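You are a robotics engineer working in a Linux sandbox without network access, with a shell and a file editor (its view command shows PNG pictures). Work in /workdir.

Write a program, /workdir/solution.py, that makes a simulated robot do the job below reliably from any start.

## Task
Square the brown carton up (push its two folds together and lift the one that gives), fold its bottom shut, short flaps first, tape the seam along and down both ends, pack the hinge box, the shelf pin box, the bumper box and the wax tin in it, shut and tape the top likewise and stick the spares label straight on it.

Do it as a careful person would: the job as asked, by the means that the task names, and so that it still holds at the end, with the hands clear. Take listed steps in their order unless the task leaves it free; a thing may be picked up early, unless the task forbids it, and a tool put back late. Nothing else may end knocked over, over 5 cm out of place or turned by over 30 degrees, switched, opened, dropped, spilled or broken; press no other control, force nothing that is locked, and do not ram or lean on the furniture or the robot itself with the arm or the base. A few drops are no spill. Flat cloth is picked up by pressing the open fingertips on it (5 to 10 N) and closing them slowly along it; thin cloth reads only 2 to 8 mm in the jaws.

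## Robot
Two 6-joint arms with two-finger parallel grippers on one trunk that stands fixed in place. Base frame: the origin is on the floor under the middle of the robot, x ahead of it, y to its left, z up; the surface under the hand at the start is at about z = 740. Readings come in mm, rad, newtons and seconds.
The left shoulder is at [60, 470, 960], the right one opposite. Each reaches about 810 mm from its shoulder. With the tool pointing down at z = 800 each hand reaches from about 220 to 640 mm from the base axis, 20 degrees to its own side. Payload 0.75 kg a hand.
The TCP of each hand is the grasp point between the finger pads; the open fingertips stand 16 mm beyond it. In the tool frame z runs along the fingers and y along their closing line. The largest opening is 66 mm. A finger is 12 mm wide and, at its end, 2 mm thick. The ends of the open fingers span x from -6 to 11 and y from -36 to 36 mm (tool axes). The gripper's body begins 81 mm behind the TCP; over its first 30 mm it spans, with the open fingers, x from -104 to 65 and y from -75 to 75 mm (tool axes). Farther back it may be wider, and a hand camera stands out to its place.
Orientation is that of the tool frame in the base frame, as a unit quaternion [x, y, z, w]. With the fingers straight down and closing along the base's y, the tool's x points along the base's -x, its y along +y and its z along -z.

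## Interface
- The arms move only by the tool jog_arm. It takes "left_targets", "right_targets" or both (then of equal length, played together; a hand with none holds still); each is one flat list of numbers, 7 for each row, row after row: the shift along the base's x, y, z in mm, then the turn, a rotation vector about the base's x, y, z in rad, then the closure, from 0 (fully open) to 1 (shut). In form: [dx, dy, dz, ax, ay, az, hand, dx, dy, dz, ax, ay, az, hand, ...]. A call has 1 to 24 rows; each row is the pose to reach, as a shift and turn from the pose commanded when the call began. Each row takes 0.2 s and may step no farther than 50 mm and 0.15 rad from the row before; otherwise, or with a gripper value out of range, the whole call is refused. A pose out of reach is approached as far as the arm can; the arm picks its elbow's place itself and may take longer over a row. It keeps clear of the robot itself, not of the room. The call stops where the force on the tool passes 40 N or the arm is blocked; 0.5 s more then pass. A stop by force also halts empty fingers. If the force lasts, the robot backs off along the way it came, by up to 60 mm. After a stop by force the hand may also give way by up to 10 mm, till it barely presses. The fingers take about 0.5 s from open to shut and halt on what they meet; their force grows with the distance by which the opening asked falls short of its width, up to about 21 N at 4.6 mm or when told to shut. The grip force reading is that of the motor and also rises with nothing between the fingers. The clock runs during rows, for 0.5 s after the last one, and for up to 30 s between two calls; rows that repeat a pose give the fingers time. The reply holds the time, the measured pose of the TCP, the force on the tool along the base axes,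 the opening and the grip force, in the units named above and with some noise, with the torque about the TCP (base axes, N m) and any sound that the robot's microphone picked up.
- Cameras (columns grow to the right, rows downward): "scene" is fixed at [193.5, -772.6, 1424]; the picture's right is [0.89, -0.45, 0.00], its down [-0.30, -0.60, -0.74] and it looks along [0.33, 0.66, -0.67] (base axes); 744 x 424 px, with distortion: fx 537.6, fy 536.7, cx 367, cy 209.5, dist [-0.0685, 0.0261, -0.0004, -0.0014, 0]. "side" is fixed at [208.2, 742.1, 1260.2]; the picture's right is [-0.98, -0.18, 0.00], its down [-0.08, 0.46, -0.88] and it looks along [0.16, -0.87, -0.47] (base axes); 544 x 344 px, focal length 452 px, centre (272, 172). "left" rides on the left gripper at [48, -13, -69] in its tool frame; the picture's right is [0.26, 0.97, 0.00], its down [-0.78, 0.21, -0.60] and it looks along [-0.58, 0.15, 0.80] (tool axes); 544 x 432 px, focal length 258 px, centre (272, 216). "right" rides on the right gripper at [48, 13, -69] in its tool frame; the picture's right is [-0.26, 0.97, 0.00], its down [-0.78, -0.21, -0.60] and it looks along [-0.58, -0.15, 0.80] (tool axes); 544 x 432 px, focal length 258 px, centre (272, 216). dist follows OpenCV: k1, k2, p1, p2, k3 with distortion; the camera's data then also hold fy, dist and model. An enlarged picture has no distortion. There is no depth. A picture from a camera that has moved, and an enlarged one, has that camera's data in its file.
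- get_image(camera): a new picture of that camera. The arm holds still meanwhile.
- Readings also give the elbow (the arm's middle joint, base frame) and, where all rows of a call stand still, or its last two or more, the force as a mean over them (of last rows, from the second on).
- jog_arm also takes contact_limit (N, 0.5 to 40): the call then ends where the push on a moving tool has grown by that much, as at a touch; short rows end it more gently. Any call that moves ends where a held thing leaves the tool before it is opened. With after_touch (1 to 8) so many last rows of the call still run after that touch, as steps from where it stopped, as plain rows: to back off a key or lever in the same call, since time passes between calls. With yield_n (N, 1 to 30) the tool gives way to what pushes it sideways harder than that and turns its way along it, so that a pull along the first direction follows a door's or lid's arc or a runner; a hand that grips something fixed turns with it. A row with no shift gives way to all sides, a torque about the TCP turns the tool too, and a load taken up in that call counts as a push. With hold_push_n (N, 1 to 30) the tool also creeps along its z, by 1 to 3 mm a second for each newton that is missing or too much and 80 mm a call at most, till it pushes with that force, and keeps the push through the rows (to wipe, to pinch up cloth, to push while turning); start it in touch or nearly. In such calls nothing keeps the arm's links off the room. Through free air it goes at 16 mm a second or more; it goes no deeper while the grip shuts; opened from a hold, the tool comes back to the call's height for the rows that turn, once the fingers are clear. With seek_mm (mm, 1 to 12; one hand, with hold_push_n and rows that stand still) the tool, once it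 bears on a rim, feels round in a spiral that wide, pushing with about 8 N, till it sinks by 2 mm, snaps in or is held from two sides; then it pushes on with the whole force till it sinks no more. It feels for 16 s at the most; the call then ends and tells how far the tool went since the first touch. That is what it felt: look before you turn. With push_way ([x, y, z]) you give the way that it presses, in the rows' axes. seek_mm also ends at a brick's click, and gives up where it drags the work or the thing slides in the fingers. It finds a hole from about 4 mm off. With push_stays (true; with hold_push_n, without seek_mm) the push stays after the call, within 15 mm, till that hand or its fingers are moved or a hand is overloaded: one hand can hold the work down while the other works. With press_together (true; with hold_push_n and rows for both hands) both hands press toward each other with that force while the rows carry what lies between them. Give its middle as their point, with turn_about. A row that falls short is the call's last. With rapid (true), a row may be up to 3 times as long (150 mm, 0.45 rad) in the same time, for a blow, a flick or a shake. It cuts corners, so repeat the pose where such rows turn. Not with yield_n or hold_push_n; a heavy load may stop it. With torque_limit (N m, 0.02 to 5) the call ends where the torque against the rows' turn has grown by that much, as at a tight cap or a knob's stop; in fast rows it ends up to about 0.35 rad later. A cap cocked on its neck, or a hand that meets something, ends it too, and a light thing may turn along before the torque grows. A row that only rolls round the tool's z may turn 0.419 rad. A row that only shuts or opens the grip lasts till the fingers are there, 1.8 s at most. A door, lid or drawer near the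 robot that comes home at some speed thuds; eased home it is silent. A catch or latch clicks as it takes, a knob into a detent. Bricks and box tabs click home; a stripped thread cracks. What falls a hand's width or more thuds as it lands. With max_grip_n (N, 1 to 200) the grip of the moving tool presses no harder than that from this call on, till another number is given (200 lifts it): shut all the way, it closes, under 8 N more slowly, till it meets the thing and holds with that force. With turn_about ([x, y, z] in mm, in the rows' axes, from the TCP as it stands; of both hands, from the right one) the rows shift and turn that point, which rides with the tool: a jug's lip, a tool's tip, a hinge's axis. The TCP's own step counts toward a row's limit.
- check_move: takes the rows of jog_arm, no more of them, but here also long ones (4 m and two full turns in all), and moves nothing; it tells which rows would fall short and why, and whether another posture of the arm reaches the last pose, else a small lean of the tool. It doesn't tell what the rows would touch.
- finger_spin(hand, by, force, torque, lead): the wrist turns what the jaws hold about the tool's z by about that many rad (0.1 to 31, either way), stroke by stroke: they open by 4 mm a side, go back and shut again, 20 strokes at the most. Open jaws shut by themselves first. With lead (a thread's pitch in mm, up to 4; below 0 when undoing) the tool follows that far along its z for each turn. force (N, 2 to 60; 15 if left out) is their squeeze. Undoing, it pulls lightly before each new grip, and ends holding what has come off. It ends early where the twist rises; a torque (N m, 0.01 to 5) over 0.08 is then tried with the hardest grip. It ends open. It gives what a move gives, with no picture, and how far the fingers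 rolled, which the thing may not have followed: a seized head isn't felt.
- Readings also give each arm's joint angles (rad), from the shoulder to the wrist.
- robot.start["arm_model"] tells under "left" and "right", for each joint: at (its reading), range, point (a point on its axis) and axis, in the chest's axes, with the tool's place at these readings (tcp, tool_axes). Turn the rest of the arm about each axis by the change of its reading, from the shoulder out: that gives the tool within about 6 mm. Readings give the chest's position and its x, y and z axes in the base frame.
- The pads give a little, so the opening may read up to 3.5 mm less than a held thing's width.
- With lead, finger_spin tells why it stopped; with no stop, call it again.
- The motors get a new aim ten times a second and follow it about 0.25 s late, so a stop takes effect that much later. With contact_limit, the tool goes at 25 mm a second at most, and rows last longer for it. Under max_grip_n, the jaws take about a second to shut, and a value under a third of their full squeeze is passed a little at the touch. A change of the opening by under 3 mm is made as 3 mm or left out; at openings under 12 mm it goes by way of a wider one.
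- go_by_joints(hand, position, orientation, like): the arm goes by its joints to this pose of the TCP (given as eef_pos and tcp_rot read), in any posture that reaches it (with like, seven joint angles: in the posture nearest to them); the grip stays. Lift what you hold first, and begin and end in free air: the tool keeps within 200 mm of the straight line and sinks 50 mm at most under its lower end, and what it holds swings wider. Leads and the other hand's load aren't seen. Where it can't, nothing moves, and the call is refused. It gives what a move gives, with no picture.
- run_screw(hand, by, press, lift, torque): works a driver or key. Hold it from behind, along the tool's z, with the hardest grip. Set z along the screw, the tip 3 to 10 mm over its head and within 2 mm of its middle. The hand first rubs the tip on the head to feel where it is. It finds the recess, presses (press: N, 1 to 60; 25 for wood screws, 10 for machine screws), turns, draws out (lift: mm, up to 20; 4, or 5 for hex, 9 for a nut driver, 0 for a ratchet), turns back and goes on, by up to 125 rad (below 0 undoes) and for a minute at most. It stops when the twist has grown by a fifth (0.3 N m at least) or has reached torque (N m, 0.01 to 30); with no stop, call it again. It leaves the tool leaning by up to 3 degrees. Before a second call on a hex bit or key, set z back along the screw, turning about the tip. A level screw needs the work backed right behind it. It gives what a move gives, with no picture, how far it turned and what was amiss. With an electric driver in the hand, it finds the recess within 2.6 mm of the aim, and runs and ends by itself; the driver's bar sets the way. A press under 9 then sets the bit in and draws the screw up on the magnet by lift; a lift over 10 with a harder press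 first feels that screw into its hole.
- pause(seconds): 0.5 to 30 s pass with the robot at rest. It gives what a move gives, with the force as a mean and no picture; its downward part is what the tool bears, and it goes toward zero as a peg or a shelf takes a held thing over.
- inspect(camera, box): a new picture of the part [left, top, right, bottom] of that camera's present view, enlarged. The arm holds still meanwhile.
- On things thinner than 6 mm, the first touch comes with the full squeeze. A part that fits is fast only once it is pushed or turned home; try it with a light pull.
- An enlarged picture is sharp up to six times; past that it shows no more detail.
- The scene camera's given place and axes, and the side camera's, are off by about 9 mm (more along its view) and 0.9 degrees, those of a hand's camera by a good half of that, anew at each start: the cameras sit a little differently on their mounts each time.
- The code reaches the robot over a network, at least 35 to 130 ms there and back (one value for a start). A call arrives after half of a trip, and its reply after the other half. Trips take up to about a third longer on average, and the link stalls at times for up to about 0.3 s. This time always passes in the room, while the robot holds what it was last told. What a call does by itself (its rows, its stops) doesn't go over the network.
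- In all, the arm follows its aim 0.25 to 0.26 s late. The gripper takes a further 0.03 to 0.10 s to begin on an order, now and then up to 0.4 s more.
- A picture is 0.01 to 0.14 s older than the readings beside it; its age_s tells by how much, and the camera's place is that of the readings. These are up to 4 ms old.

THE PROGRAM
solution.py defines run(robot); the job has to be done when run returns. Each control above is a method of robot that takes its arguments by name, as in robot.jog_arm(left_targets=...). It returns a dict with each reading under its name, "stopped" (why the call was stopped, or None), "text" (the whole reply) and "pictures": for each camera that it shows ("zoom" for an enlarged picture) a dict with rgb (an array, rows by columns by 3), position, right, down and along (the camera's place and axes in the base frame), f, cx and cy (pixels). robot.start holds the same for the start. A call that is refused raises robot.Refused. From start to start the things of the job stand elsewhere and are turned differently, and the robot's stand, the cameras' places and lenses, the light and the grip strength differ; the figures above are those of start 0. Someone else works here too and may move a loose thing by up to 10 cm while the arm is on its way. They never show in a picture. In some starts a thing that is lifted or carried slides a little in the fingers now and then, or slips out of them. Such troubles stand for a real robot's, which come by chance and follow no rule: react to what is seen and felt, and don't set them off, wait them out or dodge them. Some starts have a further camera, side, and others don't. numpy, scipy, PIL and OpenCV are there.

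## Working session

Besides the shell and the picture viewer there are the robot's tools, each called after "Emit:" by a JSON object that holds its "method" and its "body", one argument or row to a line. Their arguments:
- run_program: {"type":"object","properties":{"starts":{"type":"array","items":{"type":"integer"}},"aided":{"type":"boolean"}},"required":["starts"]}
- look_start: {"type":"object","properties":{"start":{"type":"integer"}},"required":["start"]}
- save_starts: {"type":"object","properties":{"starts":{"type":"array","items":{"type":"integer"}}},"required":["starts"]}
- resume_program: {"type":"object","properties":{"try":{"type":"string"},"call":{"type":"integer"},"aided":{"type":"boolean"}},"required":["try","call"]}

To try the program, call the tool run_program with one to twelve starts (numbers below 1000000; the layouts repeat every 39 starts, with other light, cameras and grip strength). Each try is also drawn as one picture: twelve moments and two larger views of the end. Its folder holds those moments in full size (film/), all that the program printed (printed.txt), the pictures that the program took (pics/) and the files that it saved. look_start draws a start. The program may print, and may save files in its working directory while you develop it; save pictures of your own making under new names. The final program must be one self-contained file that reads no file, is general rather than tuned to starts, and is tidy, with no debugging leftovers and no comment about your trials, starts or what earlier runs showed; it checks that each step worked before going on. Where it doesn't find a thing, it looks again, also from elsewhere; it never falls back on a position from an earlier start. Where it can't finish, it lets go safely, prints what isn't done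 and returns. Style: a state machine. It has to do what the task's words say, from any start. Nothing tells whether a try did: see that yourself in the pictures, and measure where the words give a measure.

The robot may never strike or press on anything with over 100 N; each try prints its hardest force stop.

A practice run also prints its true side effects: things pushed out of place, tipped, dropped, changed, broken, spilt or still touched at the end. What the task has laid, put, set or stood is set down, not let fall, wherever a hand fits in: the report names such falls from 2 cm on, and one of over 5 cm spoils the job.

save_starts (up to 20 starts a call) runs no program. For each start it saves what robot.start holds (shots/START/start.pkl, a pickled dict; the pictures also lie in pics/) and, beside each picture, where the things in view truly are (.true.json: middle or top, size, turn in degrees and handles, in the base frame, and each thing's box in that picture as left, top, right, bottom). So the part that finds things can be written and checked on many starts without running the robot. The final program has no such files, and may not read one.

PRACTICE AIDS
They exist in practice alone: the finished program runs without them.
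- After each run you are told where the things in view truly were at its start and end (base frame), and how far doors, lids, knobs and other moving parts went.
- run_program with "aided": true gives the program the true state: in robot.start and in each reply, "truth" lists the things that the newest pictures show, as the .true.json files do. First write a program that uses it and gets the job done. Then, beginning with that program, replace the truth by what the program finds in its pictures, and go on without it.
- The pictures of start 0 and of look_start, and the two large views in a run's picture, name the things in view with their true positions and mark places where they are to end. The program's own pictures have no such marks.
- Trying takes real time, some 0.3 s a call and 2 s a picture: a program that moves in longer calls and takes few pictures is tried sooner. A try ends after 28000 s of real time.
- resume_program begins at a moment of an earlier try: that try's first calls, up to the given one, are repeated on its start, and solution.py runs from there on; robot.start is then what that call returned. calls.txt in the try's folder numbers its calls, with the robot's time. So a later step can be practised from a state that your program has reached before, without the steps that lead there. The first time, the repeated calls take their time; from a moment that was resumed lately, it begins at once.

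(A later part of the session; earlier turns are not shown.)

Emit:
{"method": "run_program", "body": {
  "starts": [61,62,63,64,65,66,67,68,70,71,73,96],
  "aided": true
}}

```text
start 61: the program ran to its end; ended at 1364 s after 668 calls; force stops 0; side effects: none; picture: runs/119_start61/film.png
truly, at the start (base frame, mm): brown carton middle [386.0, -99.0, 742.0], turned -89.0 degrees; hinge box middle [289.0, 343.0, 760.0], turned 102.0 degrees; brown carton inside top [342.0, -100.0, 828.0], turned -89.0 degrees; shelf pin box middle [326.0, 141.0, 755.0], turned -10.0 degrees; bumper box middle [411.0, 390.0, 752.0], turned -31.0 degrees; wax tin middle [386.0, 225.0, 757.0], turned 115.0 degrees; spares label middle [597.0, 184.0, 815.0], turned -77.0 degrees; brown carton left wall middle [386.0, -64.0, 749.0], turned to 2.0 degrees (shut 90.0, open 0.0); brown carton front top flap middle [480.0, -98.0, 742.0], turned to 0.0 degrees (shut 90.0, open 0.0); brown carton left top flap middle [475.0, -63.0, 749.0], turned to 0.0 degrees (shut 90.0, open 0.0); brown carton front bottom flap middle [292.0, -101.0, 742.0], turned to 0.0 degrees (shut 90.0, open 0.0); brown carton left bottom flap middle [296.0, -66.0, 749.0], turned to 0.0 degrees (shut 90.0, open 0.0); brown carton back wall middle [390.0, -269.0, 752.0], turned to 178.0 degrees (shut 90.0, open 0.0); brown carton back top flap middle [484.0, -267.0, 752.0], turned to 0.0 degrees (shut 90.0, open 0.0); brown carton back bottom flap middle [296.0, -271.0, 752.0], turned to 0.0 degrees (shut 90.0, open 0.0); brown carton right wall middle [390.0, -305.0, 745.0], turned to 2.0 degrees (shut 90.0, open 0.0)
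truly, at the end (base frame, mm): brown carton middle [444.0, -153.0, 792.0], turned -89.0 degrees; hinge box middle [340.0, -153.0, 763.0], turned -178.0 degrees; brown carton inside top [357.0, -155.0, 748.0], turned -89.0 degrees; shelf pin box middle [381.0, -151.0, 798.0], turned 2.0 degrees; bumper box middle [376.0, -151.0, 826.0], turned 2.0 degrees; wax tin middle [307.0, -153.0, 800.0], turned -61.0 degrees; spares label middle [314.0, -147.0, 845.0], turned -179.0 degrees; red tape gun middle [458.0, -467.0, 769.0], turned 14.0 degrees; brown carton right top flap middle [360.0, -231.0, 837.0], turned to 93.0 degrees (shut 90.0, open 0.0); brown carton right wall middle [360.0, -274.0, 792.0], turned to 91.9 degrees (shut 90.0, open 0.0); packing tape roll middle [410.0, -643.0, 764.0], turned 90.0 degrees; brown carton front top flap middle [401.0, -154.0, 843.0], turned to 90.2 degrees (shut 90.0, open 0.0); brown carton back top flap middle [313.0, -151.0, 843.0], turned to 90.3 degrees (shut 90.0, open 0.0); brown carton right bottom flap middle [360.0, -231.0, 745.0], turned to 89.7 degrees (shut 90.0, open 0.0)
truly, parts that move: brown carton left wall turns from 90 (shut) to 0 (open) degrees: 2 at the start, 2 to 135 on the way, 91.9 at the end; brown carton front top flap turns from 90 (shut) to 0 (open) degrees: 0 at the start, -83.6 to 90.4 on the way, 90.2 at the end; brown carton left top flap turns from 90 (shut) to 0 (open) degrees: 0 at the start, 0 to 151.4 on the way, 92.1 at the end; brown carton front bottom flap turns from 90 (shut) to 0 (open) degrees: 0 at the start, 0 to 90.4 on the way, 90 at the end; brown carton left bottom flap turns from 90 (shut) to 0 (open) degrees: 0 at the start, 0 to 153.2 on the way, 89.7 at the end; brown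 carton back wall turns from 90 (shut) to 0 (open) degrees: 178 at the start, 45 to 178 on the way, 88.1 at the end; brown carton back top flap turns from 90 (shut) to 0 (open) degrees: 0 at the start, -81.4 to 90.4 on the way, 90.3 at the end; brown carton back bottom flap turns from 90 (shut) to 0 (open) degrees: 0 at the start, -0.6 to 90.4 on the way, 90 at the end

start 62: the program ran to its end; ended at 147 s after 69 calls; force stops 0; side effects: none; picture: runs/119_start62/film.png
truly, at the start (base frame, mm): hinge box middle [348.0, 102.0, 760.0], turned -5.0 degrees; brown carton inside top [396.0, -125.0, 828.0], turned -98.0 degrees; shelf pin box middle [300.0, 228.0, 755.0], turned 172.0 degrees; bumper box middle [574.0, 23.0, 752.0], turned -28.0 degrees; wax tin middle [386.0, 292.0, 757.0], turned 111.0 degrees; spares label middle [555.0, 142.0, 815.0], turned -90.0 degrees; brown carton left bottom flap middle [356.0, -84.0, 749.0], turned to 0.0 degrees (shut 90.0, open 0.0); brown carton front bottom flap middle [347.0, -118.0, 742.0], turned to 0.0 degrees (shut 90.0, open 0.0); brown carton left wall middle [445.0, -96.0, 749.0], turned to 2.0 degrees (shut 90.0, open 0.0); brown carton back bottom flap middle [323.0, -286.0, 752.0], turned to 0.0 degrees (shut 90.0, open 0.0); brown carton back wall middle [416.0, -299.0, 752.0], turned to 178.0 degrees (shut 90.0, open 0.0); brown carton right bottom flap middle [322.0, -322.0, 745.0], turned to -0.0 degrees (shut 90.0, open 0.0); brown carton left top flap middle [534.0, -109.0, 749.0], turned to 0.0 degrees (shut 90.0, open 0.0); brown carton front top flap middle [533.0, -144.0, 742.0], turned to 0.0 degrees (shut 90.0, open 0.0); brown carton right wall middle [411.0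, -334.0, 745.0], turned to 2.0 degrees (shut 90.0, open 0.0); brown carton back top flap middle [509.0, -312.0, 752.0], turned to 0.0 degrees (shut 90.0, open 0.0)
truly, at the end (base frame, mm): brown carton middle [440.0, -131.0, 742.0], turned -98.0 degrees; hinge box middle [349.0, 137.0, 760.0], turned 0.0 degrees; brown carton inside top [396.0, -125.0, 828.0], turned -98.0 degrees; shelf pin box middle [300.0, 228.0, 755.0], turned 172.0 degrees; bumper box middle [574.0, 23.0, 752.0], turned -28.0 degrees; wax tin middle [386.0, 292.0, 757.0], turned 111.0 degrees; spares label middle [555.0, 142.0, 815.0], turned -90.0 degrees; red tape gun middle [424.0, -529.0, 769.0], turned 10.0 degrees; brown carton right wall middle [411.0, -334.0, 745.0], turned to 2.0 degrees (shut 90.0, open 0.0); brown carton back wall middle [416.0, -299.0, 752.0], turned to 178.0 degrees (shut 90.0, open 0.0); brown carton right bottom flap middle [322.0, -322.0, 745.0], turned to -0.0 degrees (shut 90.0, open 0.0); brown carton back bottom flap middle [323.0, -286.0, 752.0], turned to 0.0 degrees (shut 90.0, open 0.0); brown carton back top flap middle [509.0, -312.0, 752.0], turned to 0.0 degrees (shut 90.0, open 0.0); packing tape roll middle [410.0, -693.0, 764.0], turned 90.0 degrees
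truly, parts that move: brown carton left bottom flap turns from 90 (shut) to 0 (open) degrees: 0 at the start, 0 to 0 on the way, 0 at the end; brown carton front bottom flap turns from 90 (shut) to 0 (open) degrees: 0 at the start, 0 to 0 on the way, 0 at the end; brown carton left wall turns from 90 (shut) to 0 (open) degrees: 2 at the start, 2 to 2 on the way, 2 at the end; brown carton back bottom flap turns from 90 (shut) to 0 (open) degrees: 0 at the start, 0 to 0 on the way, 0 at the end; brown carton back wall turns from 90 (shut) to 0 (open) degrees: 178 at the start, 178 to 178 on the way, 178 at the end; brown carton right bottom flap turns from 90 (shut) to 0 (open) degrees: -0 at the start, -0 to -0 on the way, -0 at the end; brown carton left top flap turns from 90 (shut) to 0 (open) degrees: 0 at the start, 0 to 0 on the way, 0 at the end; brown carton front top flap turns from 90 (shut) to 0 (open) degrees: 0 at the start, 0 to 0 on the way, 0 at the end

start 63: the program ran to its end; ended at 1717 s after 897 calls; force stops 0; side effects: none; picture: runs/119_start63/film.png
truly, at the start (base frame, mm): brown carton middle [475.0, -124.0, 742.0], turned -97.0 degrees; hinge box middle [498.0, 55.0, 760.0], turned -1.0 degrees; brown carton inside top [431.0, -118.0, 828.0], turned -97.0 degrees; shelf pin box middle [438.0, 278.0, 755.0], turned 58.0 degrees; bumper box middle [413.0, 177.0, 752.0], turned -24.0 degrees; wax tin middle [310.0, 272.0, 757.0], turned -1.0 degrees; spares label middle [605.0, 142.0, 815.0], turned -90.0 degrees; brown carton left bottom flap middle [390.0, -78.0, 749.0], turned to 0.0 degrees (shut 90.0, open 0.0); brown carton front bottom flap middle [382.0, -112.0, 742.0], turned to 0.0 degrees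 (shut 90.0, open 0.0); brown carton left wall middle [479.0, -89.0, 749.0], turned to 2.0 degrees (shut 90.0, open 0.0); brown carton back bottom flap middle [362.0, -281.0, 752.0], turned to 0.0 degrees (shut 90.0, open 0.0); brown carton right bottom flap middle [361.0, -316.0, 745.0], turned to -0.0 degrees (shut 90.0, open 0.0); brown carton back wall middle [455.0, -292.0, 752.0], turned to 178.0 degrees (shut 90.0, open 0.0); label feeder middle [631.0, 142.0, 777.0], turned -90.0 degrees; brown carton left top flap middle [569.0, -99.0, 749.0], turned to 0.0 degrees (shut 90.0, open 0.0); brown carton front top flap middle [568.0, -135.0, 742.0], turned to 0.0 degrees (shut 90.0, open 0.0)
truly, at the end (base frame, mm): brown carton middle [465.0, -154.0, 792.0], turned -91.0 degrees; hinge box middle [362.0, -156.0, 763.0], turned 180.0 degrees; brown carton inside top [378.0, -154.0, 748.0], turned -91.0 degrees; shelf pin box middle [397.0, -156.0, 798.0], turned 0.0 degrees; bumper box middle [399.0, -156.0, 826.0], turned -180.0 degrees; wax tin middle [334.0, -155.0, 800.0], turned -180.0 degrees; spares label middle [339.0, -145.0, 845.0], turned 180.0 degrees; brown carton right top flap middle [377.0, -233.0, 837.0], turned to 93.5 degrees (shut 90.0, open 0.0); red tape gun middle [479.0, -530.0, 769.0], turned 10.0 degrees; brown carton right wall middle [377.0, -276.0, 792.0], turned to 89.5 degrees (shut 90.0, open 0.0); brown carton front top flap middle [422.0, -154.0, 843.0], turned to 90.3 degrees (shut 90.0, open 0.0); brown carton back top flap middle [335.0, -154.0, 843.0], turned to 90.4 degrees (shut 90.0, open 0.0); packing tape roll middle [460.0, -693.0, 764.0], turned 90.0 degrees; brown carton right bottom flap middle [377.0, -233.0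, 745.0], turned to 89.7 degrees (shut 90.0, open 0.0)
truly, parts that move: brown carton left bottom flap turns from 90 (shut) to 0 (open) degrees: 0 at the start, 0 to 148.1 on the way, 89.7 at the end; brown carton front bottom flap turns from 90 (shut) to 0 (open) degrees: 0 at the start, -1.3 to 90.5 on the way, 90 at the end; brown carton left wall turns from 90 (shut) to 0 (open) degrees: 2 at the start, 2 to 135 on the way, 89.5 at the end; brown carton back bottom flap turns from 90 (shut) to 0 (open) degrees: 0 at the start, -1.5 to 90.4 on the way, 90 at the end; brown carton right bottom flap turns from 90 (shut) to 0 (open) degrees: -0 at the start, -0 to 152.9 on the way, 89.7 at the end; brown carton back wall turns from 90 (shut) to 0 (open) degrees: 178 at the start, 45 to 178 on the way, 90.5 at the end; brown carton left top flap turns from 90 (shut) to 0 (open) degrees: 0 at the start, 0 to 153.1 on the way, 93.1 at the end; brown carton front top flap turns from 90 (shut) to 0 (open) degrees: 0 at the start, -84.2 to 90.5 on the way, 90.3 at the end

start 64: the program ran to its end; ended at 1467 s after 726 calls; force stops 0; side effects: none; picture: runs/119_start64/film.png
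truly, at the start (base frame, mm): brown carton middle [447.0, -67.0, 742.0], turned -76.0 degrees; hinge box middle [359.0, 291.0, 760.0], turned -82.0 degrees; brown carton inside top [404.0, -78.0, 828.0], turned -76.0 degrees; shelf pin box middle [412.0, 120.0, 755.0], turned 124.0 degrees; bumper box middle [481.0, 260.0, 752.0], turned -109.0 degrees; wax tin middle [301.0, 138.0, 757.0], turned 44.0 degrees; spares label middle [596.0, 183.0, 815.0], turned -82.0 degrees; label feeder middle [622.0, 187.0, 777.0], turned -82.0 degrees; brown carton left bottom flap middle [352.0, -55.0, 749.0], turned to 0.0 degrees (shut 90.0, open 0.0); brown carton front bottom flap middle [356.0, -90.0, 742.0], turned to 0.0 degrees (shut 90.0, open 0.0); brown carton back bottom flap middle [398.0, -255.0, 752.0], turned to 0.0 degrees (shut 90.0, open 0.0); brown carton left wall middle [439.0, -33.0, 749.0], turned to 2.0 degrees (shut 90.0, open 0.0); brown carton back wall middle [489.0, -232.0, 752.0], turned to 178.0 degrees (shut 90.0, open 0.0); brown carton right bottom flap middle [410.0, -288.0, 745.0], turned to -0.0 degrees (shut 90.0, open 0.0); brown carton left top flap middle [526.0, -11.0, 749.0], turned to 0.0 degrees (shut 90.0, open 0.0); brown carton right wall middle [497.0, -266.0, 745.0], turned to 2.0 degrees (shut 90.0, open 0.0)
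truly, at the end (base frame, mm): brown carton middle [444.0, -151.0, 792.0], turned -90.0 degrees; hinge box middle [344.0, -152.0, 763.0], turned 0.0 degrees; brown carton inside top [357.0, -152.0, 748.0], turned -90.0 degrees; shelf pin box middle [380.0, -150.0, 798.0], turned -179.0 degrees; bumper box middle [379.0, -152.0, 826.0], turned 1.0 degrees; wax tin middle [304.0, -154.0, 800.0], turned 164.0 degrees; spares label middle [315.0, -143.0, 845.0], turned -180.0 degrees; red tape gun middle [439.0, -467.0, 769.0], turned 15.0 degrees; brown carton right top flap middle [357.0, -230.0, 837.0], turned to 92.6 degrees (shut 90.0, open 0.0); brown carton right wall middle [357.0, -273.0, 792.0], turned to 90.0 degrees (shut 90.0, open 0.0); packing tape roll middle [410.0, -643.0, 764.0], turned 90.0 degrees; brown carton front top flap middle [400.0, -151.0, 843.0], turned to 90.4 degrees (shut 90.0, open 0.0); brown carton back top flap middle [313.0, -152.0, 843.0], turned to 90.4 degrees (shut 90.0, open 0.0)
truly, parts that move: brown carton left bottom flap turns from 90 (shut) to 0 (open) degrees: 0 at the start, 0 to 152.5 on the way, 89.7 at the end; brown carton front bottom flap turns from 90 (shut) to 0 (open) degrees: 0 at the start, -0.7 to 90.4 on the way, 90 at the end; brown carton back bottom flap turns from 90 (shut) to 0 (open) degrees: 0 at the start, -0.8 to 90.4 on the way, 90 at the end; brown carton left wall turns from 90 (shut) to 0 (open) degrees: 2 at the start, 2 to 135 on the way, 90 at the end; brown carton back wall turns from 90 (shut) to 0 (open) degrees: 178 at the start, 45 to 178 on the way, 90 at the end; brown carton right bottom flap turns from 90 (shut) to 0 (open) degrees: -0 at the start, -0 to 150.8 on the way, 89.7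 at the end; brown carton left top flap turns from 90 (shut) to 0 (open) degrees: 0 at the start, 0 to 149.4 on the way, 92.2 at the end; brown carton right wall turns from 90 (shut) to 0 (open) degrees: 2 at the start, 2 to 135 on the way, 90 at the end

start 65: the program ran to its end; ended at 1548 s after 830 calls; force stops 0; side effects: none; picture: runs/119_start65/film.png
truly, at the start (base frame, mm): brown carton middle [460.0, -98.0, 742.0], turned -90.0 degrees; hinge box middle [376.0, 162.0, 760.0], turned 156.0 degrees; brown carton inside top [415.0, -98.0, 828.0], turned -90.0 degrees; shelf pin box middle [438.0, 296.0, 755.0], turned 175.0 degrees; bumper box middle [331.0, 291.0, 752.0], turned -117.0 degrees; wax tin middle [509.0, 93.0, 757.0], turned -45.0 degrees; spares label middle [605.0, 142.0, 815.0], turned -90.0 degrees; brown carton left bottom flap middle [370.0, -63.0, 749.0], turned to 0.0 degrees (shut 90.0, open 0.0); brown carton front bottom flap middle [366.0, -98.0, 742.0], turned to 0.0 degrees (shut 90.0, open 0.0); label feeder middle [631.0, 142.0, 777.0], turned -90.0 degrees; brown carton left wall middle [460.0, -63.0, 749.0], turned to 2.0 degrees (shut 90.0, open 0.0); brown carton back bottom flap middle [366.0, -268.0, 752.0], turned to 0.0 degrees (shut 90.0, open 0.0); brown carton right bottom flap middle [370.0, -303.0, 745.0], turned to -0.0 degrees (shut 90.0, open 0.0); brown carton back wall middle [460.0, -268.0, 752.0], turned to 178.0 degrees (shut 90.0, open 0.0); brown carton left top flap middle [550.0, -63.0, 749.0], turned to 0.0 degrees (shut 90.0, open 0.0); brown carton front top flap middle [554.0, -98.0, 742.0], turned to 0.0 degrees (shut 90.0, open 0.0)
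truly, at the end (base frame, mm): brown carton middle [463.0, -160.0, 792.0], turned -89.0 degrees; hinge box middle [363.0, -161.0, 763.0], turned 1.0 degrees; brown carton inside top [376.0, -162.0, 748.0], turned -89.0 degrees; shelf pin box middle [400.0, -161.0, 798.0], turned 1.0 degrees; bumper box middle [396.0, -161.0, 826.0], turned 1.0 degrees; wax tin middle [328.0, -160.0, 800.0], turned 134.0 degrees; spares label middle [605.0, 142.0, 815.0], turned -90.0 degrees; red tape gun middle [360.0, -539.0, 767.0], turned 162.0 degrees; packing tape roll middle [460.0, -694.0, 764.0], turned 90.0 degrees; brown carton right wall middle [378.0, -282.0, 792.0], turned to 91.6 degrees (shut 90.0, open 0.0); brown carton right top flap middle [379.0, -239.0, 837.0], turned to 93.0 degrees (shut 90.0, open 0.0); square pull middle [342.0, -880.0, 750.0], turned -90.0 degrees; brown carton right bottom flap middle [379.0, -239.0, 745.0], turned to 89.7 degrees (shut 90.0, open 0.0); brown carton back top flap middle [332.0, -159.0, 843.0], turned to 90.4 degrees (shut 90.0, open 0.0); brown carton front top flap middle [420.0, -161.0, 843.0], turned to 90.3 degrees (shut 90.0, open 0.0); brown carton back wall middle [289.0, -160.0, 792.0], turned to 88.4 degrees (shut 90.0, open 0.0)
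truly, parts that move: brown carton left bottom flap turns from 90 (shut) to 0 (open) degrees: 0 at the start, 0 to 153.3 on the way, 89.7 at the end; brown carton front bottom flap turns from 90 (shut) to 0 (open) degrees: 0 at the start, -0.5 to 90.4 on the way, 90 at the end; brown carton left wall turns from 90 (shut) to 0 (open) degrees: 2 at the start, 2 to 135 on the way, 91.6 at the end; brown carton back bottom flap turns from 90 (shut) to 0 (open) degrees: 0 at the start, -0.4 to 90.4 on the way, 90 at the end; brown carton right bottom flap turns from 90 (shut) to 0 (open) degrees: -0 at the start, -0 to 152.9 on the way, 89.7 at the end; brown carton back wall turns from 90 (shut) to 0 (open) degrees: 178 at the start, 45 to 178 on the way, 88.4 at the end; brown carton left top flap turns from 90 (shut) to 0 (open) degrees: 0 at the start, 0 to 152.8 on the way, 92.9 at the end; brown carton front top flap turns from 90 (shut) to 0 (open) degrees: 0 at the start, -79.9 to 90.4 on the way, 90.3 at the end

start 66: the program ran to its end; ended at 1523 s after 774 calls; force stops 0; side effects: none; picture: runs/119_start66/film.png
truly, at the start (base frame, mm): brown carton middle [425.0, -154.0, 742.0], turned -98.0 degrees; hinge box middle [305.0, 31.0, 760.0], turned 79.0 degrees; brown carton inside top [381.0, -149.0, 828.0], turned -98.0 degrees; shelf pin box middle [308.0, 157.0, 755.0], turned 131.0 degrees; bumper box middle [425.0, 42.0, 752.0], turned -25.0 degrees; wax tin middle [444.0, 220.0, 757.0], turned -85.0 degrees; spares label middle [523.0, 95.0, 815.0], turned -95.0 degrees; label feeder middle [549.0, 93.0, 777.0], turned -95.0 degrees; brown carton left bottom flap middle [341.0, -108.0, 749.0], turned to 0.0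 degrees (shut 90.0, open 0.0); brown carton front bottom flap middle [332.0, -142.0, 742.0], turned to 0.0 degrees (shut 90.0, open 0.0); brown carton left wall middle [430.0, -120.0, 749.0], turned to 2.0 degrees (shut 90.0, open 0.0); brown carton back bottom flap middle [310.0, -311.0, 752.0], turned to 0.0 degrees (shut 90.0, open 0.0); brown carton back wall middle [403.0, -323.0, 752.0], turned to 178.0 degrees (shut 90.0, open 0.0); brown carton left top flap middle [519.0, -131.0, 749.0], turned to 0.0 degrees (shut 90.0, open 0.0); brown carton front top flap middle [518.0, -167.0, 742.0], turned to 0.0 degrees (shut 90.0, open 0.0); brown carton back top flap middle [496.0, -335.0, 752.0], turned to 0.0 degrees (shut 90.0, open 0.0)
truly, at the end (base frame, mm): brown carton middle [436.0, -159.0, 792.0], turned -89.0 degrees; hinge box middle [333.0, -160.0, 763.0], turned -179.0 degrees; brown carton inside top [349.0, -161.0, 748.0], turned -89.0 degrees; shelf pin box middle [375.0, -159.0, 798.0], turned -178.0 degrees; bumper box middle [368.0, -159.0, 826.0], turned -178.0 degrees; wax tin middle [297.0, -160.0, 800.0], turned 99.0 degrees; spares label middle [306.0, -151.0, 845.0], turned -179.0 degrees; brown carton right top flap middle [352.0, -237.0, 837.0], turned to 92.7 degrees (shut 90.0, open 0.0); red tape gun middle [445.0, -532.0, 769.0], turned 3.0 degrees; brown carton right wall middle [352.0, -280.0, 792.0], turned to 91.8 degrees (shut 90.0, open 0.0); brown carton front top flap middle [393.0, -160.0, 843.0], turned to 90.3 degrees (shut 90.0, open 0.0); brown carton back top flap middle [305.0, -156.0, 843.0], turned to 90.3 degrees (shut 90.0, open 0.0); packing tape roll middle [410.0, -743.0, 764.0], turned 90.0 degrees
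truly, parts that move: brown carton left bottom flap turns from 90 (shut) to 0 (open) degrees: 0 at the start, 0 to 148 on the way, 89.7 at the end; brown carton front bottom flap turns from 90 (shut) to 0 (open) degrees: 0 at the start, 0 to 90.3 on the way, 90 at the end; brown carton left wall turns from 90 (shut) to 0 (open) degrees: 2 at the start, 2 to 135 on the way, 91.8 at the end; brown carton back bottom flap turns from 90 (shut) to 0 (open) degrees: 0 at the start, -2.4 to 90.3 on the way, 90 at the end; brown carton back wall turns from 90 (shut) to 0 (open) degrees: 178 at the start, 45 to 178 on the way, 88.2 at the end; brown carton left top flap turns from 90 (shut) to 0 (open) degrees: 0 at the start, 0 to 150.4 on the way, 91.5 at the end; brown carton front top flap turns from 90 (shut) to 0 (open) degrees: 0 at the start, -82.6 to 90.4 on the way, 90.3 at the end; brown carton back top flap turns from 90 (shut) to 0 (open) degrees: 0 at the start, -81.6 to 90.3 on the way, 90.3 at the end

start 67: the program ran to its end; ended at 1444 s after 755 calls; force stops 0; side effects: none; picture: runs/119_start67/film.png
truly, at the start (base frame, mm): brown carton middle [352.0, -42.0, 742.0], turned -57.0 degrees; hinge box middle [362.0, 184.0, 760.0], turned 177.0 degrees; brown carton inside top [314.0, -66.0, 828.0], turned -57.0 degrees; shelf pin box middle [374.0, 277.0, 755.0], turned -163.0 degrees; bumper box middle [570.0, 314.0, 752.0], turned -120.0 degrees; wax tin middle [495.0, 180.0, 757.0], turned -110.0 degrees; spares label middle [597.0, 155.0, 815.0], turned -102.0 degrees; brown carton left bottom flap middle [257.0, -62.0, 749.0], turned to 0.0 degrees (shut 90.0, open 0.0); brown carton front bottom flap middle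 [273.0, -93.0, 742.0], turned to 0.0 degrees (shut 90.0, open 0.0); brown carton left wall middle [332.0, -13.0, 749.0], turned to 2.0 degrees (shut 90.0, open 0.0); brown carton back bottom flap middle [366.0, -235.0, 752.0], turned to 0.0 degrees (shut 90.0, open 0.0); brown carton left top flap middle [407.0, 37.0, 749.0], turned to 0.0 degrees (shut 90.0, open 0.0); brown carton back wall middle [445.0, -184.0, 752.0], turned to 178.0 degrees (shut 90.0, open 0.0); brown carton front top flap middle [430.0, 10.0, 742.0], turned to 0.0 degrees (shut 90.0, open 0.0); brown carton right bottom flap middle [389.0, -263.0, 745.0], turned to -0.0 degrees (shut 90.0, open 0.0); brown carton back top flap middle [523.0, -133.0, 752.0], turned to 0.0 degrees (shut 90.0, open 0.0)
truly, at the end (base frame, mm): brown carton middle [438.0, -156.0, 792.0], turned -90.0 degrees; hinge box middle [336.0, -151.0, 763.0], turned 1.0 degrees; brown carton inside top [351.0, -156.0, 748.0], turned -90.0 degrees; shelf pin box middle [373.0, -155.0, 798.0], turned 1.0 degrees; bumper box middle [371.0, -154.0, 826.0], turned 1.0 degrees; wax tin middle [304.0, -156.0, 800.0], turned 72.0 degrees; spares label middle [309.0, -147.0, 845.0], turned -180.0 degrees; brown carton right top flap middle [353.0, -233.0, 837.0], turned to 92.8 degrees (shut 90.0, open 0.0); red tape gun middle [493.0, -420.0, 769.0], turned 19.0 degrees; brown carton right wall middle [352.0, -276.0, 792.0], turned to 91.0 degrees (shut 90.0, open 0.0); packing tape roll middle [410.0, -643.0, 764.0], turned 90.0 degrees; brown carton front top flap middle [395.0, -156.0, 843.0], turned to 90.2 degrees (shut 90.0, open 0.0); brown carton back top flap middle [308.0, -153.0, 843.0], turned to 90.3 degrees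 (shut 90.0, open 0.0); brown carton right bottom flap middle [353.0, -233.0, 745.0], turned to 89.7 degrees (shut 90.0, open 0.0)
truly, parts that move: brown carton left bottom flap turns from 90 (shut) to 0 (open) degrees: 0 at the start, 0 to 153.1 on the way, 89.7 at the end; brown carton front bottom flap turns from 90 (shut) to 0 (open) degrees: 0 at the start, 0 to 90.4 on the way, 90 at the end; brown carton left wall turns from 90 (shut) to 0 (open) degrees: 2 at the start, 2 to 135 on the way, 91 at the end; brown carton back bottom flap turns from 90 (shut) to 0 (open) degrees: 0 at the start, -2.4 to 90.4 on the way, 90 at the end; brown carton left top flap turns from 90 (shut) to 0 (open) degrees: 0 at the start, 0 to 151.5 on the way, 92.2 at the end; brown carton back wall turns from 90 (shut) to 0 (open) degrees: 178 at the start, 45 to 178 on the way, 89 at the end; brown carton front top flap turns from 90 (shut) to 0 (open) degrees: 0 at the start, -84.5 to 90.4 on the way, 90.2 at the end; brown carton right bottom flap turns from 90 (shut) to 0 (open) degrees: -0 at the start, -0 to 152.9 on the way, 89.7 at the end

start 68: the program ran to its end; ended at 1730 s after 890 calls; force stops 0; side effects: none; picture: runs/119_start68/film.png
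truly, at the start (base frame, mm): brown carton middle [460.0, -148.0, 742.0], turned -90.0 degrees; hinge box middle [412.0, 45.0, 760.0], turned 94.0 degrees; brown carton inside top [415.0, -148.0, 828.0], turned -90.0 degrees; shelf pin box middle [310.0, 191.0, 755.0], turned 78.0 degrees; bumper box middle [382.0, 170.0, 752.0], turned -80.0 degrees; wax tin middle [485.0, 52.0, 757.0], turned -90.0 degrees; spares label middle [605.0, 92.0, 815.0], turned -90.0 degrees; brown carton front bottom flap middle [366.0, -148.0, 742.0], turned to 0.0 degrees (shut 90.0, open 0.0); brown carton back bottom flap middle [366.0, -318.0, 752.0], turned to 0.0 degrees (shut 90.0, open 0.0); brown carton left bottom flap middle [370.0, -113.0, 749.0], turned to 0.0 degrees (shut 90.0, open 0.0); brown carton back wall middle [460.0, -318.0, 752.0], turned to 178.0 degrees (shut 90.0, open 0.0); brown carton left wall middle [460.0, -113.0, 749.0], turned to 2.0 degrees (shut 90.0, open 0.0); brown carton right bottom flap middle [370.0, -353.0, 745.0], turned to -0.0 degrees (shut 90.0, open 0.0); label feeder middle [631.0, 92.0, 777.0], turned -90.0 degrees; brown carton right wall middle [460.0, -353.0, 745.0], turned to 2.0 degrees (shut 90.0, open 0.0); brown carton front top flap middle [554.0, -148.0, 742.0], turned to 0.0 degrees (shut 90.0, open 0.0)
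truly, at the end (base frame, mm): brown carton middle [465.0, -151.0, 792.0], turned -90.0 degrees; hinge box middle [367.0, -156.0, 763.0], turned -179.0 degrees; brown carton inside top [379.0, -151.0, 748.0], turned -90.0 degrees; shelf pin box middle [400.0, -157.0, 798.0], turned 1.0 degrees; bumper box middle [400.0, -155.0, 826.0], turned 0.0 degrees; wax tin middle [330.0, -155.0, 800.0], turned 94.0 degrees; spares label middle [338.0, -146.0, 845.0], turned -180.0 degrees; brown carton right top flap middle [378.0, -232.0, 837.0], turned to 92.9 degrees (shut 90.0, open 0.0); brown carton right wall middle [378.0, -275.0, 792.0], turned to 88.7 degrees (shut 90.0, open 0.0); red tape gun middle [479.0, -575.0, 769.0], turned 9.0 degrees; brown carton back top flap middle [335.0, -155.0, 843.0], turned to 90.4 degrees (shut 90.0, open 0.0); brown carton front top flap middle [422.0, -151.0, 843.0], turned to 90.3 degrees (shut 90.0, open 0.0); brown carton right bottom flap middle [378.0, -232.0, 745.0], turned to 89.7 degrees (shut 90.0, open 0.0)
truly, parts that move: brown carton front bottom flap turns from 90 (shut) to 0 (open) degrees: 0 at the start, -1.5 to 90.4 on the way, 90 at the end; brown carton back bottom flap turns from 90 (shut) to 0 (open) degrees: 0 at the start, -1.5 to 90.4 on the way, 90 at the end; brown carton left bottom flap turns from 90 (shut) to 0 (open) degrees: 0 at the start, 0 to 151.3 on the way, 89.7 at the end; brown carton back wall turns from 90 (shut) to 0 (open) degrees: 178 at the start, 45 to 178 on the way, 91.3 at the end; brown carton left wall turns from 90 (shut) to 0 (open) degrees: 2 at the start, 2 to 135 on the way, 88.7 at the end; brown carton right bottom flap turns from 90 (shut) to 0 (open) degrees: -0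 at the start, -0 to 153.2 on the way, 89.7 at the end; brown carton right wall turns from 90 (shut) to 0 (open) degrees: 2 at the start, 2 to 135 on the way, 88.7 at the end; brown carton front top flap turns from 90 (shut) to 0 (open) degrees: 0 at the start, -83.7 to 90.3 on the way, 90.3 at the end

start 70: the program ran to its end; ended at 1440 s after 781 calls; force stops 0; side effects: none; picture: runs/119_start70/film.png
truly, at the start (base frame, mm): brown carton middle [489.0, -230.0, 742.0], turned -93.0 degrees; hinge box middle [321.0, 133.0, 760.0], turned 171.0 degrees; brown carton inside top [445.0, -228.0, 828.0], turned -93.0 degrees; shelf pin box middle [304.0, -142.0, 755.0], turned 63.0 degrees; bumper box middle [377.0, 34.0, 752.0], turned -36.0 degrees; wax tin middle [409.0, -57.0, 757.0], turned -3.0 degrees; spares label middle [575.0, 12.0, 815.0], turned -107.0 degrees; brown carton back bottom flap middle [388.0, -396.0, 752.0], turned to 0.0 degrees (shut 90.0, open 0.0); brown carton back wall middle [482.0, -400.0, 752.0], turned to 178.0 degrees (shut 90.0, open 0.0); brown carton right bottom flap middle [391.0, -431.0, 745.0], turned to -0.0 degrees (shut 90.0, open 0.0); brown carton right wall middle [480.0, -435.0, 745.0], turned to 2.0 degrees (shut 90.0, open 0.0); brown carton front bottom flap middle [396.0, -226.0, 742.0], turned to 0.0 degrees (shut 90.0, open 0.0); brown carton left bottom flap middle [401.0, -191.0, 749.0], turned to 0.0 degrees (shut 90.0, open 0.0); brown carton left wall middle [491.0, -195.0, 749.0], turned to 2.0 degrees (shut 90.0, open 0.0); brown carton back top flap middle [576.0, -404.0, 752.0], turned to 0.0 degrees (shut 90.0, open 0.0); brown carton right top flap middle [570.0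, -439.0, 745.0], turned to -0.0 degrees (shut 90.0, open 0.0)
truly, at the end (base frame, mm): brown carton middle [435.0, -157.0, 792.0], turned -88.0 degrees; hinge box middle [331.0, -158.0, 763.0], turned 2.0 degrees; brown carton inside top [348.0, -160.0, 748.0], turned -88.0 degrees; shelf pin box middle [371.0, -156.0, 798.0], turned -178.0 degrees; bumper box middle [369.0, -156.0, 826.0], turned 2.0 degrees; wax tin middle [300.0, -160.0, 800.0], turned 179.0 degrees; spares label middle [308.0, -152.0, 845.0], turned -179.0 degrees; brown carton right top flap middle [352.0, -235.0, 837.0], turned to 93.0 degrees (shut 90.0, open 0.0); brown carton right wall middle [352.0, -279.0, 792.0], turned to 92.0 degrees (shut 90.0, open 0.0); red tape gun middle [455.0, -580.0, 769.0], turned -5.0 degrees; brown carton front top flap middle [392.0, -158.0, 843.0], turned to 90.3 degrees (shut 90.0, open 0.0); brown carton back top flap middle [305.0, -155.0, 843.0], turned to 90.3 degrees (shut 90.0, open 0.0)
truly, parts that move: brown carton back bottom flap turns from 90 (shut) to 0 (open) degrees: 0 at the start, -2.1 to 90.3 on the way, 90 at the end; brown carton back wall turns from 90 (shut) to 0 (open) degrees: 178 at the start, 45 to 178 on the way, 88 at the end; brown carton right bottom flap turns from 90 (shut) to 0 (open) degrees: -0 at the start, -0 to 152.7 on the way, 89.7 at the end; brown carton right wall turns from 90 (shut) to 0 (open) degrees: 2 at the start, 2 to 135 on the way, 92 at the end; brown carton front bottom flap turns from 90 (shut) to 0 (open) degrees: 0 at the start, 0 to 90.3 on the way, 90 at the end; brown carton left bottom flap turns from 90 (shut) to 0 (open) degrees: 0 at the start, 0 to 152.9 on the way, 89.7 at the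 end; brown carton left wall turns from 90 (shut) to 0 (open) degrees: 2 at the start, 2 to 135 on the way, 92 at the end; brown carton back top flap turns from 90 (shut) to 0 (open) degrees: 0 at the start, -79 to 90.3 on the way, 90.3 at the end

start 71: the program ran to its end; ended at 1432 s after 767 calls; force stops 0; side effects: none; picture: runs/119_start71/film.png
truly, at the start (base frame, mm): brown carton middle [372.0, -102.0, 742.0], turned -90.0 degrees; hinge box middle [338.0, 102.0, 760.0], turned -178.0 degrees; brown carton inside top [327.0, -102.0, 828.0], turned -90.0 degrees; shelf pin box middle [338.0, 263.0, 755.0], turned 131.0 degrees; bumper box middle [471.0, 196.0, 752.0], turned -118.0 degrees; wax tin middle [459.0, 71.0, 757.0], turned 50.0 degrees; spares label middle [592.0, 88.0, 815.0], turned -74.0 degrees; brown carton left wall middle [372.0, -67.0, 749.0], turned to 2.0 degrees (shut 90.0, open 0.0); brown carton back wall middle [371.0, -272.0, 752.0], turned to 178.0 degrees (shut 90.0, open 0.0); brown carton front top flap middle [466.0, -103.0, 742.0], turned to 0.0 degrees (shut 90.0, open 0.0); brown carton left top flap middle [462.0, -68.0, 749.0], turned to 0.0 degrees (shut 90.0, open 0.0); brown carton back top flap middle [465.0, -273.0, 752.0], turned to 0.0 degrees (shut 90.0, open 0.0); brown carton front bottom flap middle [278.0, -102.0, 742.0], turned to 0.0 degrees (shut 90.0, open 0.0); brown carton left bottom flap middle [282.0, -67.0, 749.0], turned to 0.0 degrees (shut 90.0, open 0.0); brown carton back bottom flap middle [278.0, -272.0, 752.0], turned to 0.0 degrees (shut 90.0, open 0.0); brown carton right wall middle [371.0, -308.0, 745.0], turned to 2.0 degrees (shut 90.0, open 0.0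)
truly, at the end (base frame, mm): brown carton middle [441.0, -155.0, 792.0], turned -89.0 degrees; hinge box middle [339.0, -153.0, 763.0], turned 2.0 degrees; brown carton inside top [354.0, -156.0, 748.0], turned -89.0 degrees; shelf pin box middle [380.0, -154.0, 798.0], turned -179.0 degrees; bumper box middle [374.0, -153.0, 826.0], turned 0.0 degrees; wax tin middle [306.0, -152.0, 800.0], turned -130.0 degrees; spares label middle [311.0, -146.0, 846.0], turned 180.0 degrees; red tape gun middle [441.0, -521.0, 769.0], turned -19.0 degrees; brown carton right top flap middle [357.0, -232.0, 837.0], turned to 92.6 degrees (shut 90.0, open 0.0); brown carton right wall middle [356.0, -275.0, 792.0], turned to 91.9 degrees (shut 90.0, open 0.0); brown carton front top flap middle [397.0, -156.0, 843.0], turned to 90.2 degrees (shut 90.0, open 0.0); brown carton back top flap middle [310.0, -151.0, 843.0], turned to 90.3 degrees (shut 90.0, open 0.0); brown carton right bottom flap middle [357.0, -232.0, 745.0], turned to 89.7 degrees (shut 90.0, open 0.0); packing tape roll middle [410.0, -743.0, 764.0], turned 90.0 degrees
truly, parts that move: brown carton left wall turns from 90 (shut) to 0 (open) degrees: 2 at the start, 2 to 135 on the way, 91.9 at the end; brown carton back wall turns from 90 (shut) to 0 (open) degrees: 178 at the start, 45 to 178 on the way, 88.1 at the end; brown carton front top flap turns from 90 (shut) to 0 (open) degrees: 0 at the start, -81.6 to 90.4 on the way, 90.2 at the end; brown carton left top flap turns from 90 (shut) to 0 (open) degrees: 0 at the start, 0 to 152.4 on the way, 92.7 at the end; brown carton back top flap turns from 90 (shut) to 0 (open) degrees: 0 at the start, -81.9 to 90.4 on the way, 90.3 at the end; brown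 carton front bottom flap turns from 90 (shut) to 0 (open) degrees: 0 at the start, 0 to 90.3 on the way, 90 at the end; brown carton left bottom flap turns from 90 (shut) to 0 (open) degrees: 0 at the start, 0 to 151 on the way, 89.7 at the end; brown carton back bottom flap turns from 90 (shut) to 0 (open) degrees: 0 at the start, -2.4 to 90.3 on the way, 90 at the end

start 73: the program ran to its end; ended at 1390 s after 732 calls; force stops 0; side effects: none; picture: runs/119_start73/film.png
truly, at the start (base frame, mm): brown carton middle [460.0, -48.0, 742.0], turned -90.0 degrees; hinge box middle [398.0, 156.0, 760.0], turned -9.0 degrees; brown carton inside top [415.0, -48.0, 828.0], turned -90.0 degrees; shelf pin box middle [362.0, 288.0, 755.0], turned -65.0 degrees; bumper box middle [520.0, 231.0, 752.0], turned 81.0 degrees; wax tin middle [500.0, 125.0, 757.0], turned -154.0 degrees; spares label middle [605.0, 192.0, 815.0], turned -90.0 degrees; brown carton front bottom flap middle [366.0, -48.0, 742.0], turned to 0.0 degrees (shut 90.0, open 0.0); brown carton left bottom flap middle [370.0, -13.0, 749.0], turned to 0.0 degrees (shut 90.0, open 0.0); brown carton back bottom flap middle [366.0, -218.0, 752.0], turned to 0.0 degrees (shut 90.0, open 0.0); brown carton left wall middle [460.0, -13.0, 749.0], turned to 2.0 degrees (shut 90.0, open 0.0); brown carton right bottom flap middle [370.0, -253.0, 745.0], turned to -0.0 degrees (shut 90.0, open 0.0); brown carton back wall middle [460.0, -218.0, 752.0], turned to 178.0 degrees (shut 90.0, open 0.0); brown carton right wall middle [460.0, -253.0, 745.0], turned to 2.0 degrees (shut 90.0, open 0.0); brown carton left top flap middle [550.0, -13.0, 749.0], turned to 0.0 degrees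 (shut 90.0, open 0.0); brown carton front top flap middle [554.0, -48.0, 742.0], turned to 0.0 degrees (shut 90.0, open 0.0)
truly, at the end (base frame, mm): brown carton middle [468.0, -152.0, 792.0], turned -90.0 degrees; hinge box middle [369.0, -154.0, 763.0], turned 180.0 degrees; brown carton inside top [382.0, -152.0, 748.0], turned -90.0 degrees; shelf pin box middle [403.0, -153.0, 798.0], turned 1.0 degrees; bumper box middle [400.0, -153.0, 826.0], turned -180.0 degrees; wax tin middle [334.0, -152.0, 800.0], turned 27.0 degrees; spares label middle [338.0, -145.0, 845.0], turned -180.0 degrees; red tape gun middle [478.0, -478.0, 769.0], turned 11.0 degrees; brown carton right top flap middle [382.0, -231.0, 837.0], turned to 92.9 degrees (shut 90.0, open 0.0); brown carton right wall middle [382.0, -274.0, 792.0], turned to 89.9 degrees (shut 90.0, open 0.0); packing tape roll middle [460.0, -643.0, 764.0], turned 90.0 degrees; brown carton front top flap middle [425.0, -152.0, 843.0], turned to 90.4 degrees (shut 90.0, open 0.0); brown carton back top flap middle [338.0, -153.0, 843.0], turned to 90.4 degrees (shut 90.0, open 0.0); brown carton right bottom flap middle [382.0, -231.0, 745.0], turned to 89.7 degrees (shut 90.0, open 0.0)
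truly, parts that move: brown carton front bottom flap turns from 90 (shut) to 0 (open) degrees: 0 at the start, 0 to 90.5 on the way, 90 at the end; brown carton left bottom flap turns from 90 (shut) to 0 (open) degrees: 0 at the start, 0 to 152.8 on the way, 89.7 at the end; brown carton back bottom flap turns from 90 (shut) to 0 (open) degrees: 0 at the start, -2.4 to 90.5 on the way, 90 at the end; brown carton left wall turns from 90 (shut) to 0 (open) degrees: 2 at the start, 2 to 135 on the way, 89.9 at the end; brown carton right bottom flap turns from 90 (shut) to 0 (open) degrees: -0 at the start, -0 to 153 on the way, 89.7 at the end; brown carton back wall turns from 90 (shut) to 0 (open) degrees: 178 at the start, 45 to 178 on the way, 90.1 at the end; brown carton right wall turns from 90 (shut) to 0 (open) degrees: 2 at the start, 2 to 135 on the way, 89.9 at the end; brown carton left top flap turns from 90 (shut) to 0 (open) degrees: 0 at the start, 0 to 152.5 on the way, 92.8 at the end

start 96: the program ran to its end; ended at 1491 s after 760 calls; force stops 0; side effects: none; picture: runs/119_start96/film.png
truly, at the start (base frame, mm): brown carton middle [410.0, -148.0, 742.0], turned -90.0 degrees; hinge box middle [320.0, 52.0, 760.0], turned -1.0 degrees; brown carton inside top [365.0, -148.0, 828.0], turned -90.0 degrees; shelf pin box middle [449.0, 139.0, 755.0], turned 91.0 degrees; bumper box middle [396.0, 238.0, 752.0], turned 52.0 degrees; wax tin middle [421.0, 31.0, 757.0], turned -32.0 degrees; spares label middle [555.0, 92.0, 815.0], turned -90.0 degrees; brown carton back wall middle [410.0, -318.0, 752.0], turned to 178.0 degrees (shut 90.0, open 0.0); brown carton back bottom flap middle [316.0, -318.0, 752.0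], turned to 0.0 degrees (shut 90.0, open 0.0); brown carton front bottom flap middle [316.0, -148.0, 742.0], turned to 0.0 degrees (shut 90.0, open 0.0); brown carton left wall middle [410.0, -113.0, 749.0], turned to 2.0 degrees (shut 90.0, open 0.0); brown carton left bottom flap middle [320.0, -113.0, 749.0], turned to 0.0 degrees (shut 90.0, open 0.0); brown carton right wall middle [410.0, -353.0, 745.0], turned to 2.0 degrees (shut 90.0, open 0.0); brown carton right bottom flap middle [320.0, -353.0, 745.0], turned to -0.0 degrees (shut 90.0, open 0.0); brown carton back top flap middle [504.0, -318.0, 752.0], turned to 0.0 degrees (shut 90.0, open 0.0); brown carton front top flap middle [504.0, -148.0, 742.0], turned to 0.0 degrees (shut 90.0, open 0.0)
truly, at the end (base frame, mm): brown carton middle [442.0, -159.0, 792.0], turned -88.0 degrees; hinge box middle [343.0, -158.0, 763.0], turned -178.0 degrees; brown carton inside top [356.0, -161.0, 748.0], turned -88.0 degrees; shelf pin box middle [382.0, -155.0, 798.0], turned -179.0 degrees; bumper box middle [375.0, -156.0, 826.0], turned -179.0 degrees; wax tin middle [309.0, -161.0, 800.0], turned 151.0 degrees; spares label middle [312.0, -151.0, 845.0], turned -178.0 degrees; brown carton right top flap middle [360.0, -237.0, 837.0], turned to 92.6 degrees (shut 90.0, open 0.0); red tape gun middle [427.0, -578.0, 769.0], turned 10.0 degrees; brown carton right wall middle [359.0, -280.0, 792.0], turned to 91.9 degrees (shut 90.0, open 0.0); brown carton front top flap middle [399.0, -160.0, 843.0], turned to 90.3 degrees (shut 90.0, open 0.0); brown carton back top flap middle [312.0, -157.0, 843.0], turned to 90.3 degrees (shut 90.0, open 0.0); brown carton right bottom flap middle [360.0, -237.0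, 745.0], turned to 89.7 degrees (shut 90.0, open 0.0); packing tape roll middle [410.0, -743.0, 764.0], turned 90.0 degrees
truly, parts that move: brown carton back wall turns from 90 (shut) to 0 (open) degrees: 178 at the start, 45 to 178 on the way, 88.1 at the end; brown carton back bottom flap turns from 90 (shut) to 0 (open) degrees: 0 at the start, -2.3 to 90.3 on the way, 90 at the end; brown carton front bottom flap turns from 90 (shut) to 0 (open) degrees: 0 at the start, 0 to 90.4 on the way, 90 at the end; brown carton left wall turns from 90 (shut) to 0 (open) degrees: 2 at the start, 2 to 135 on the way, 91.9 at the end; brown carton left bottom flap turns from 90 (shut) to 0 (open) degrees: 0 at the start, 0 to 152.4 on the way, 89.7 at the end; brown carton right wall turns from 90 (shut) to 0 (open) degrees: 2 at the start, 2 to 135 on the way, 91.9 at the end; brown carton right bottom flap turns from 90 (shut) to 0 (open) degrees: -0 at the start, -0 to 152.2 on the way, 89.7 at the end; brown carton back top flap turns from 90 (shut) to 0 (open) degrees: 0 at the start, -79.1 to 90.4 on the way, 90.3 at the end
```

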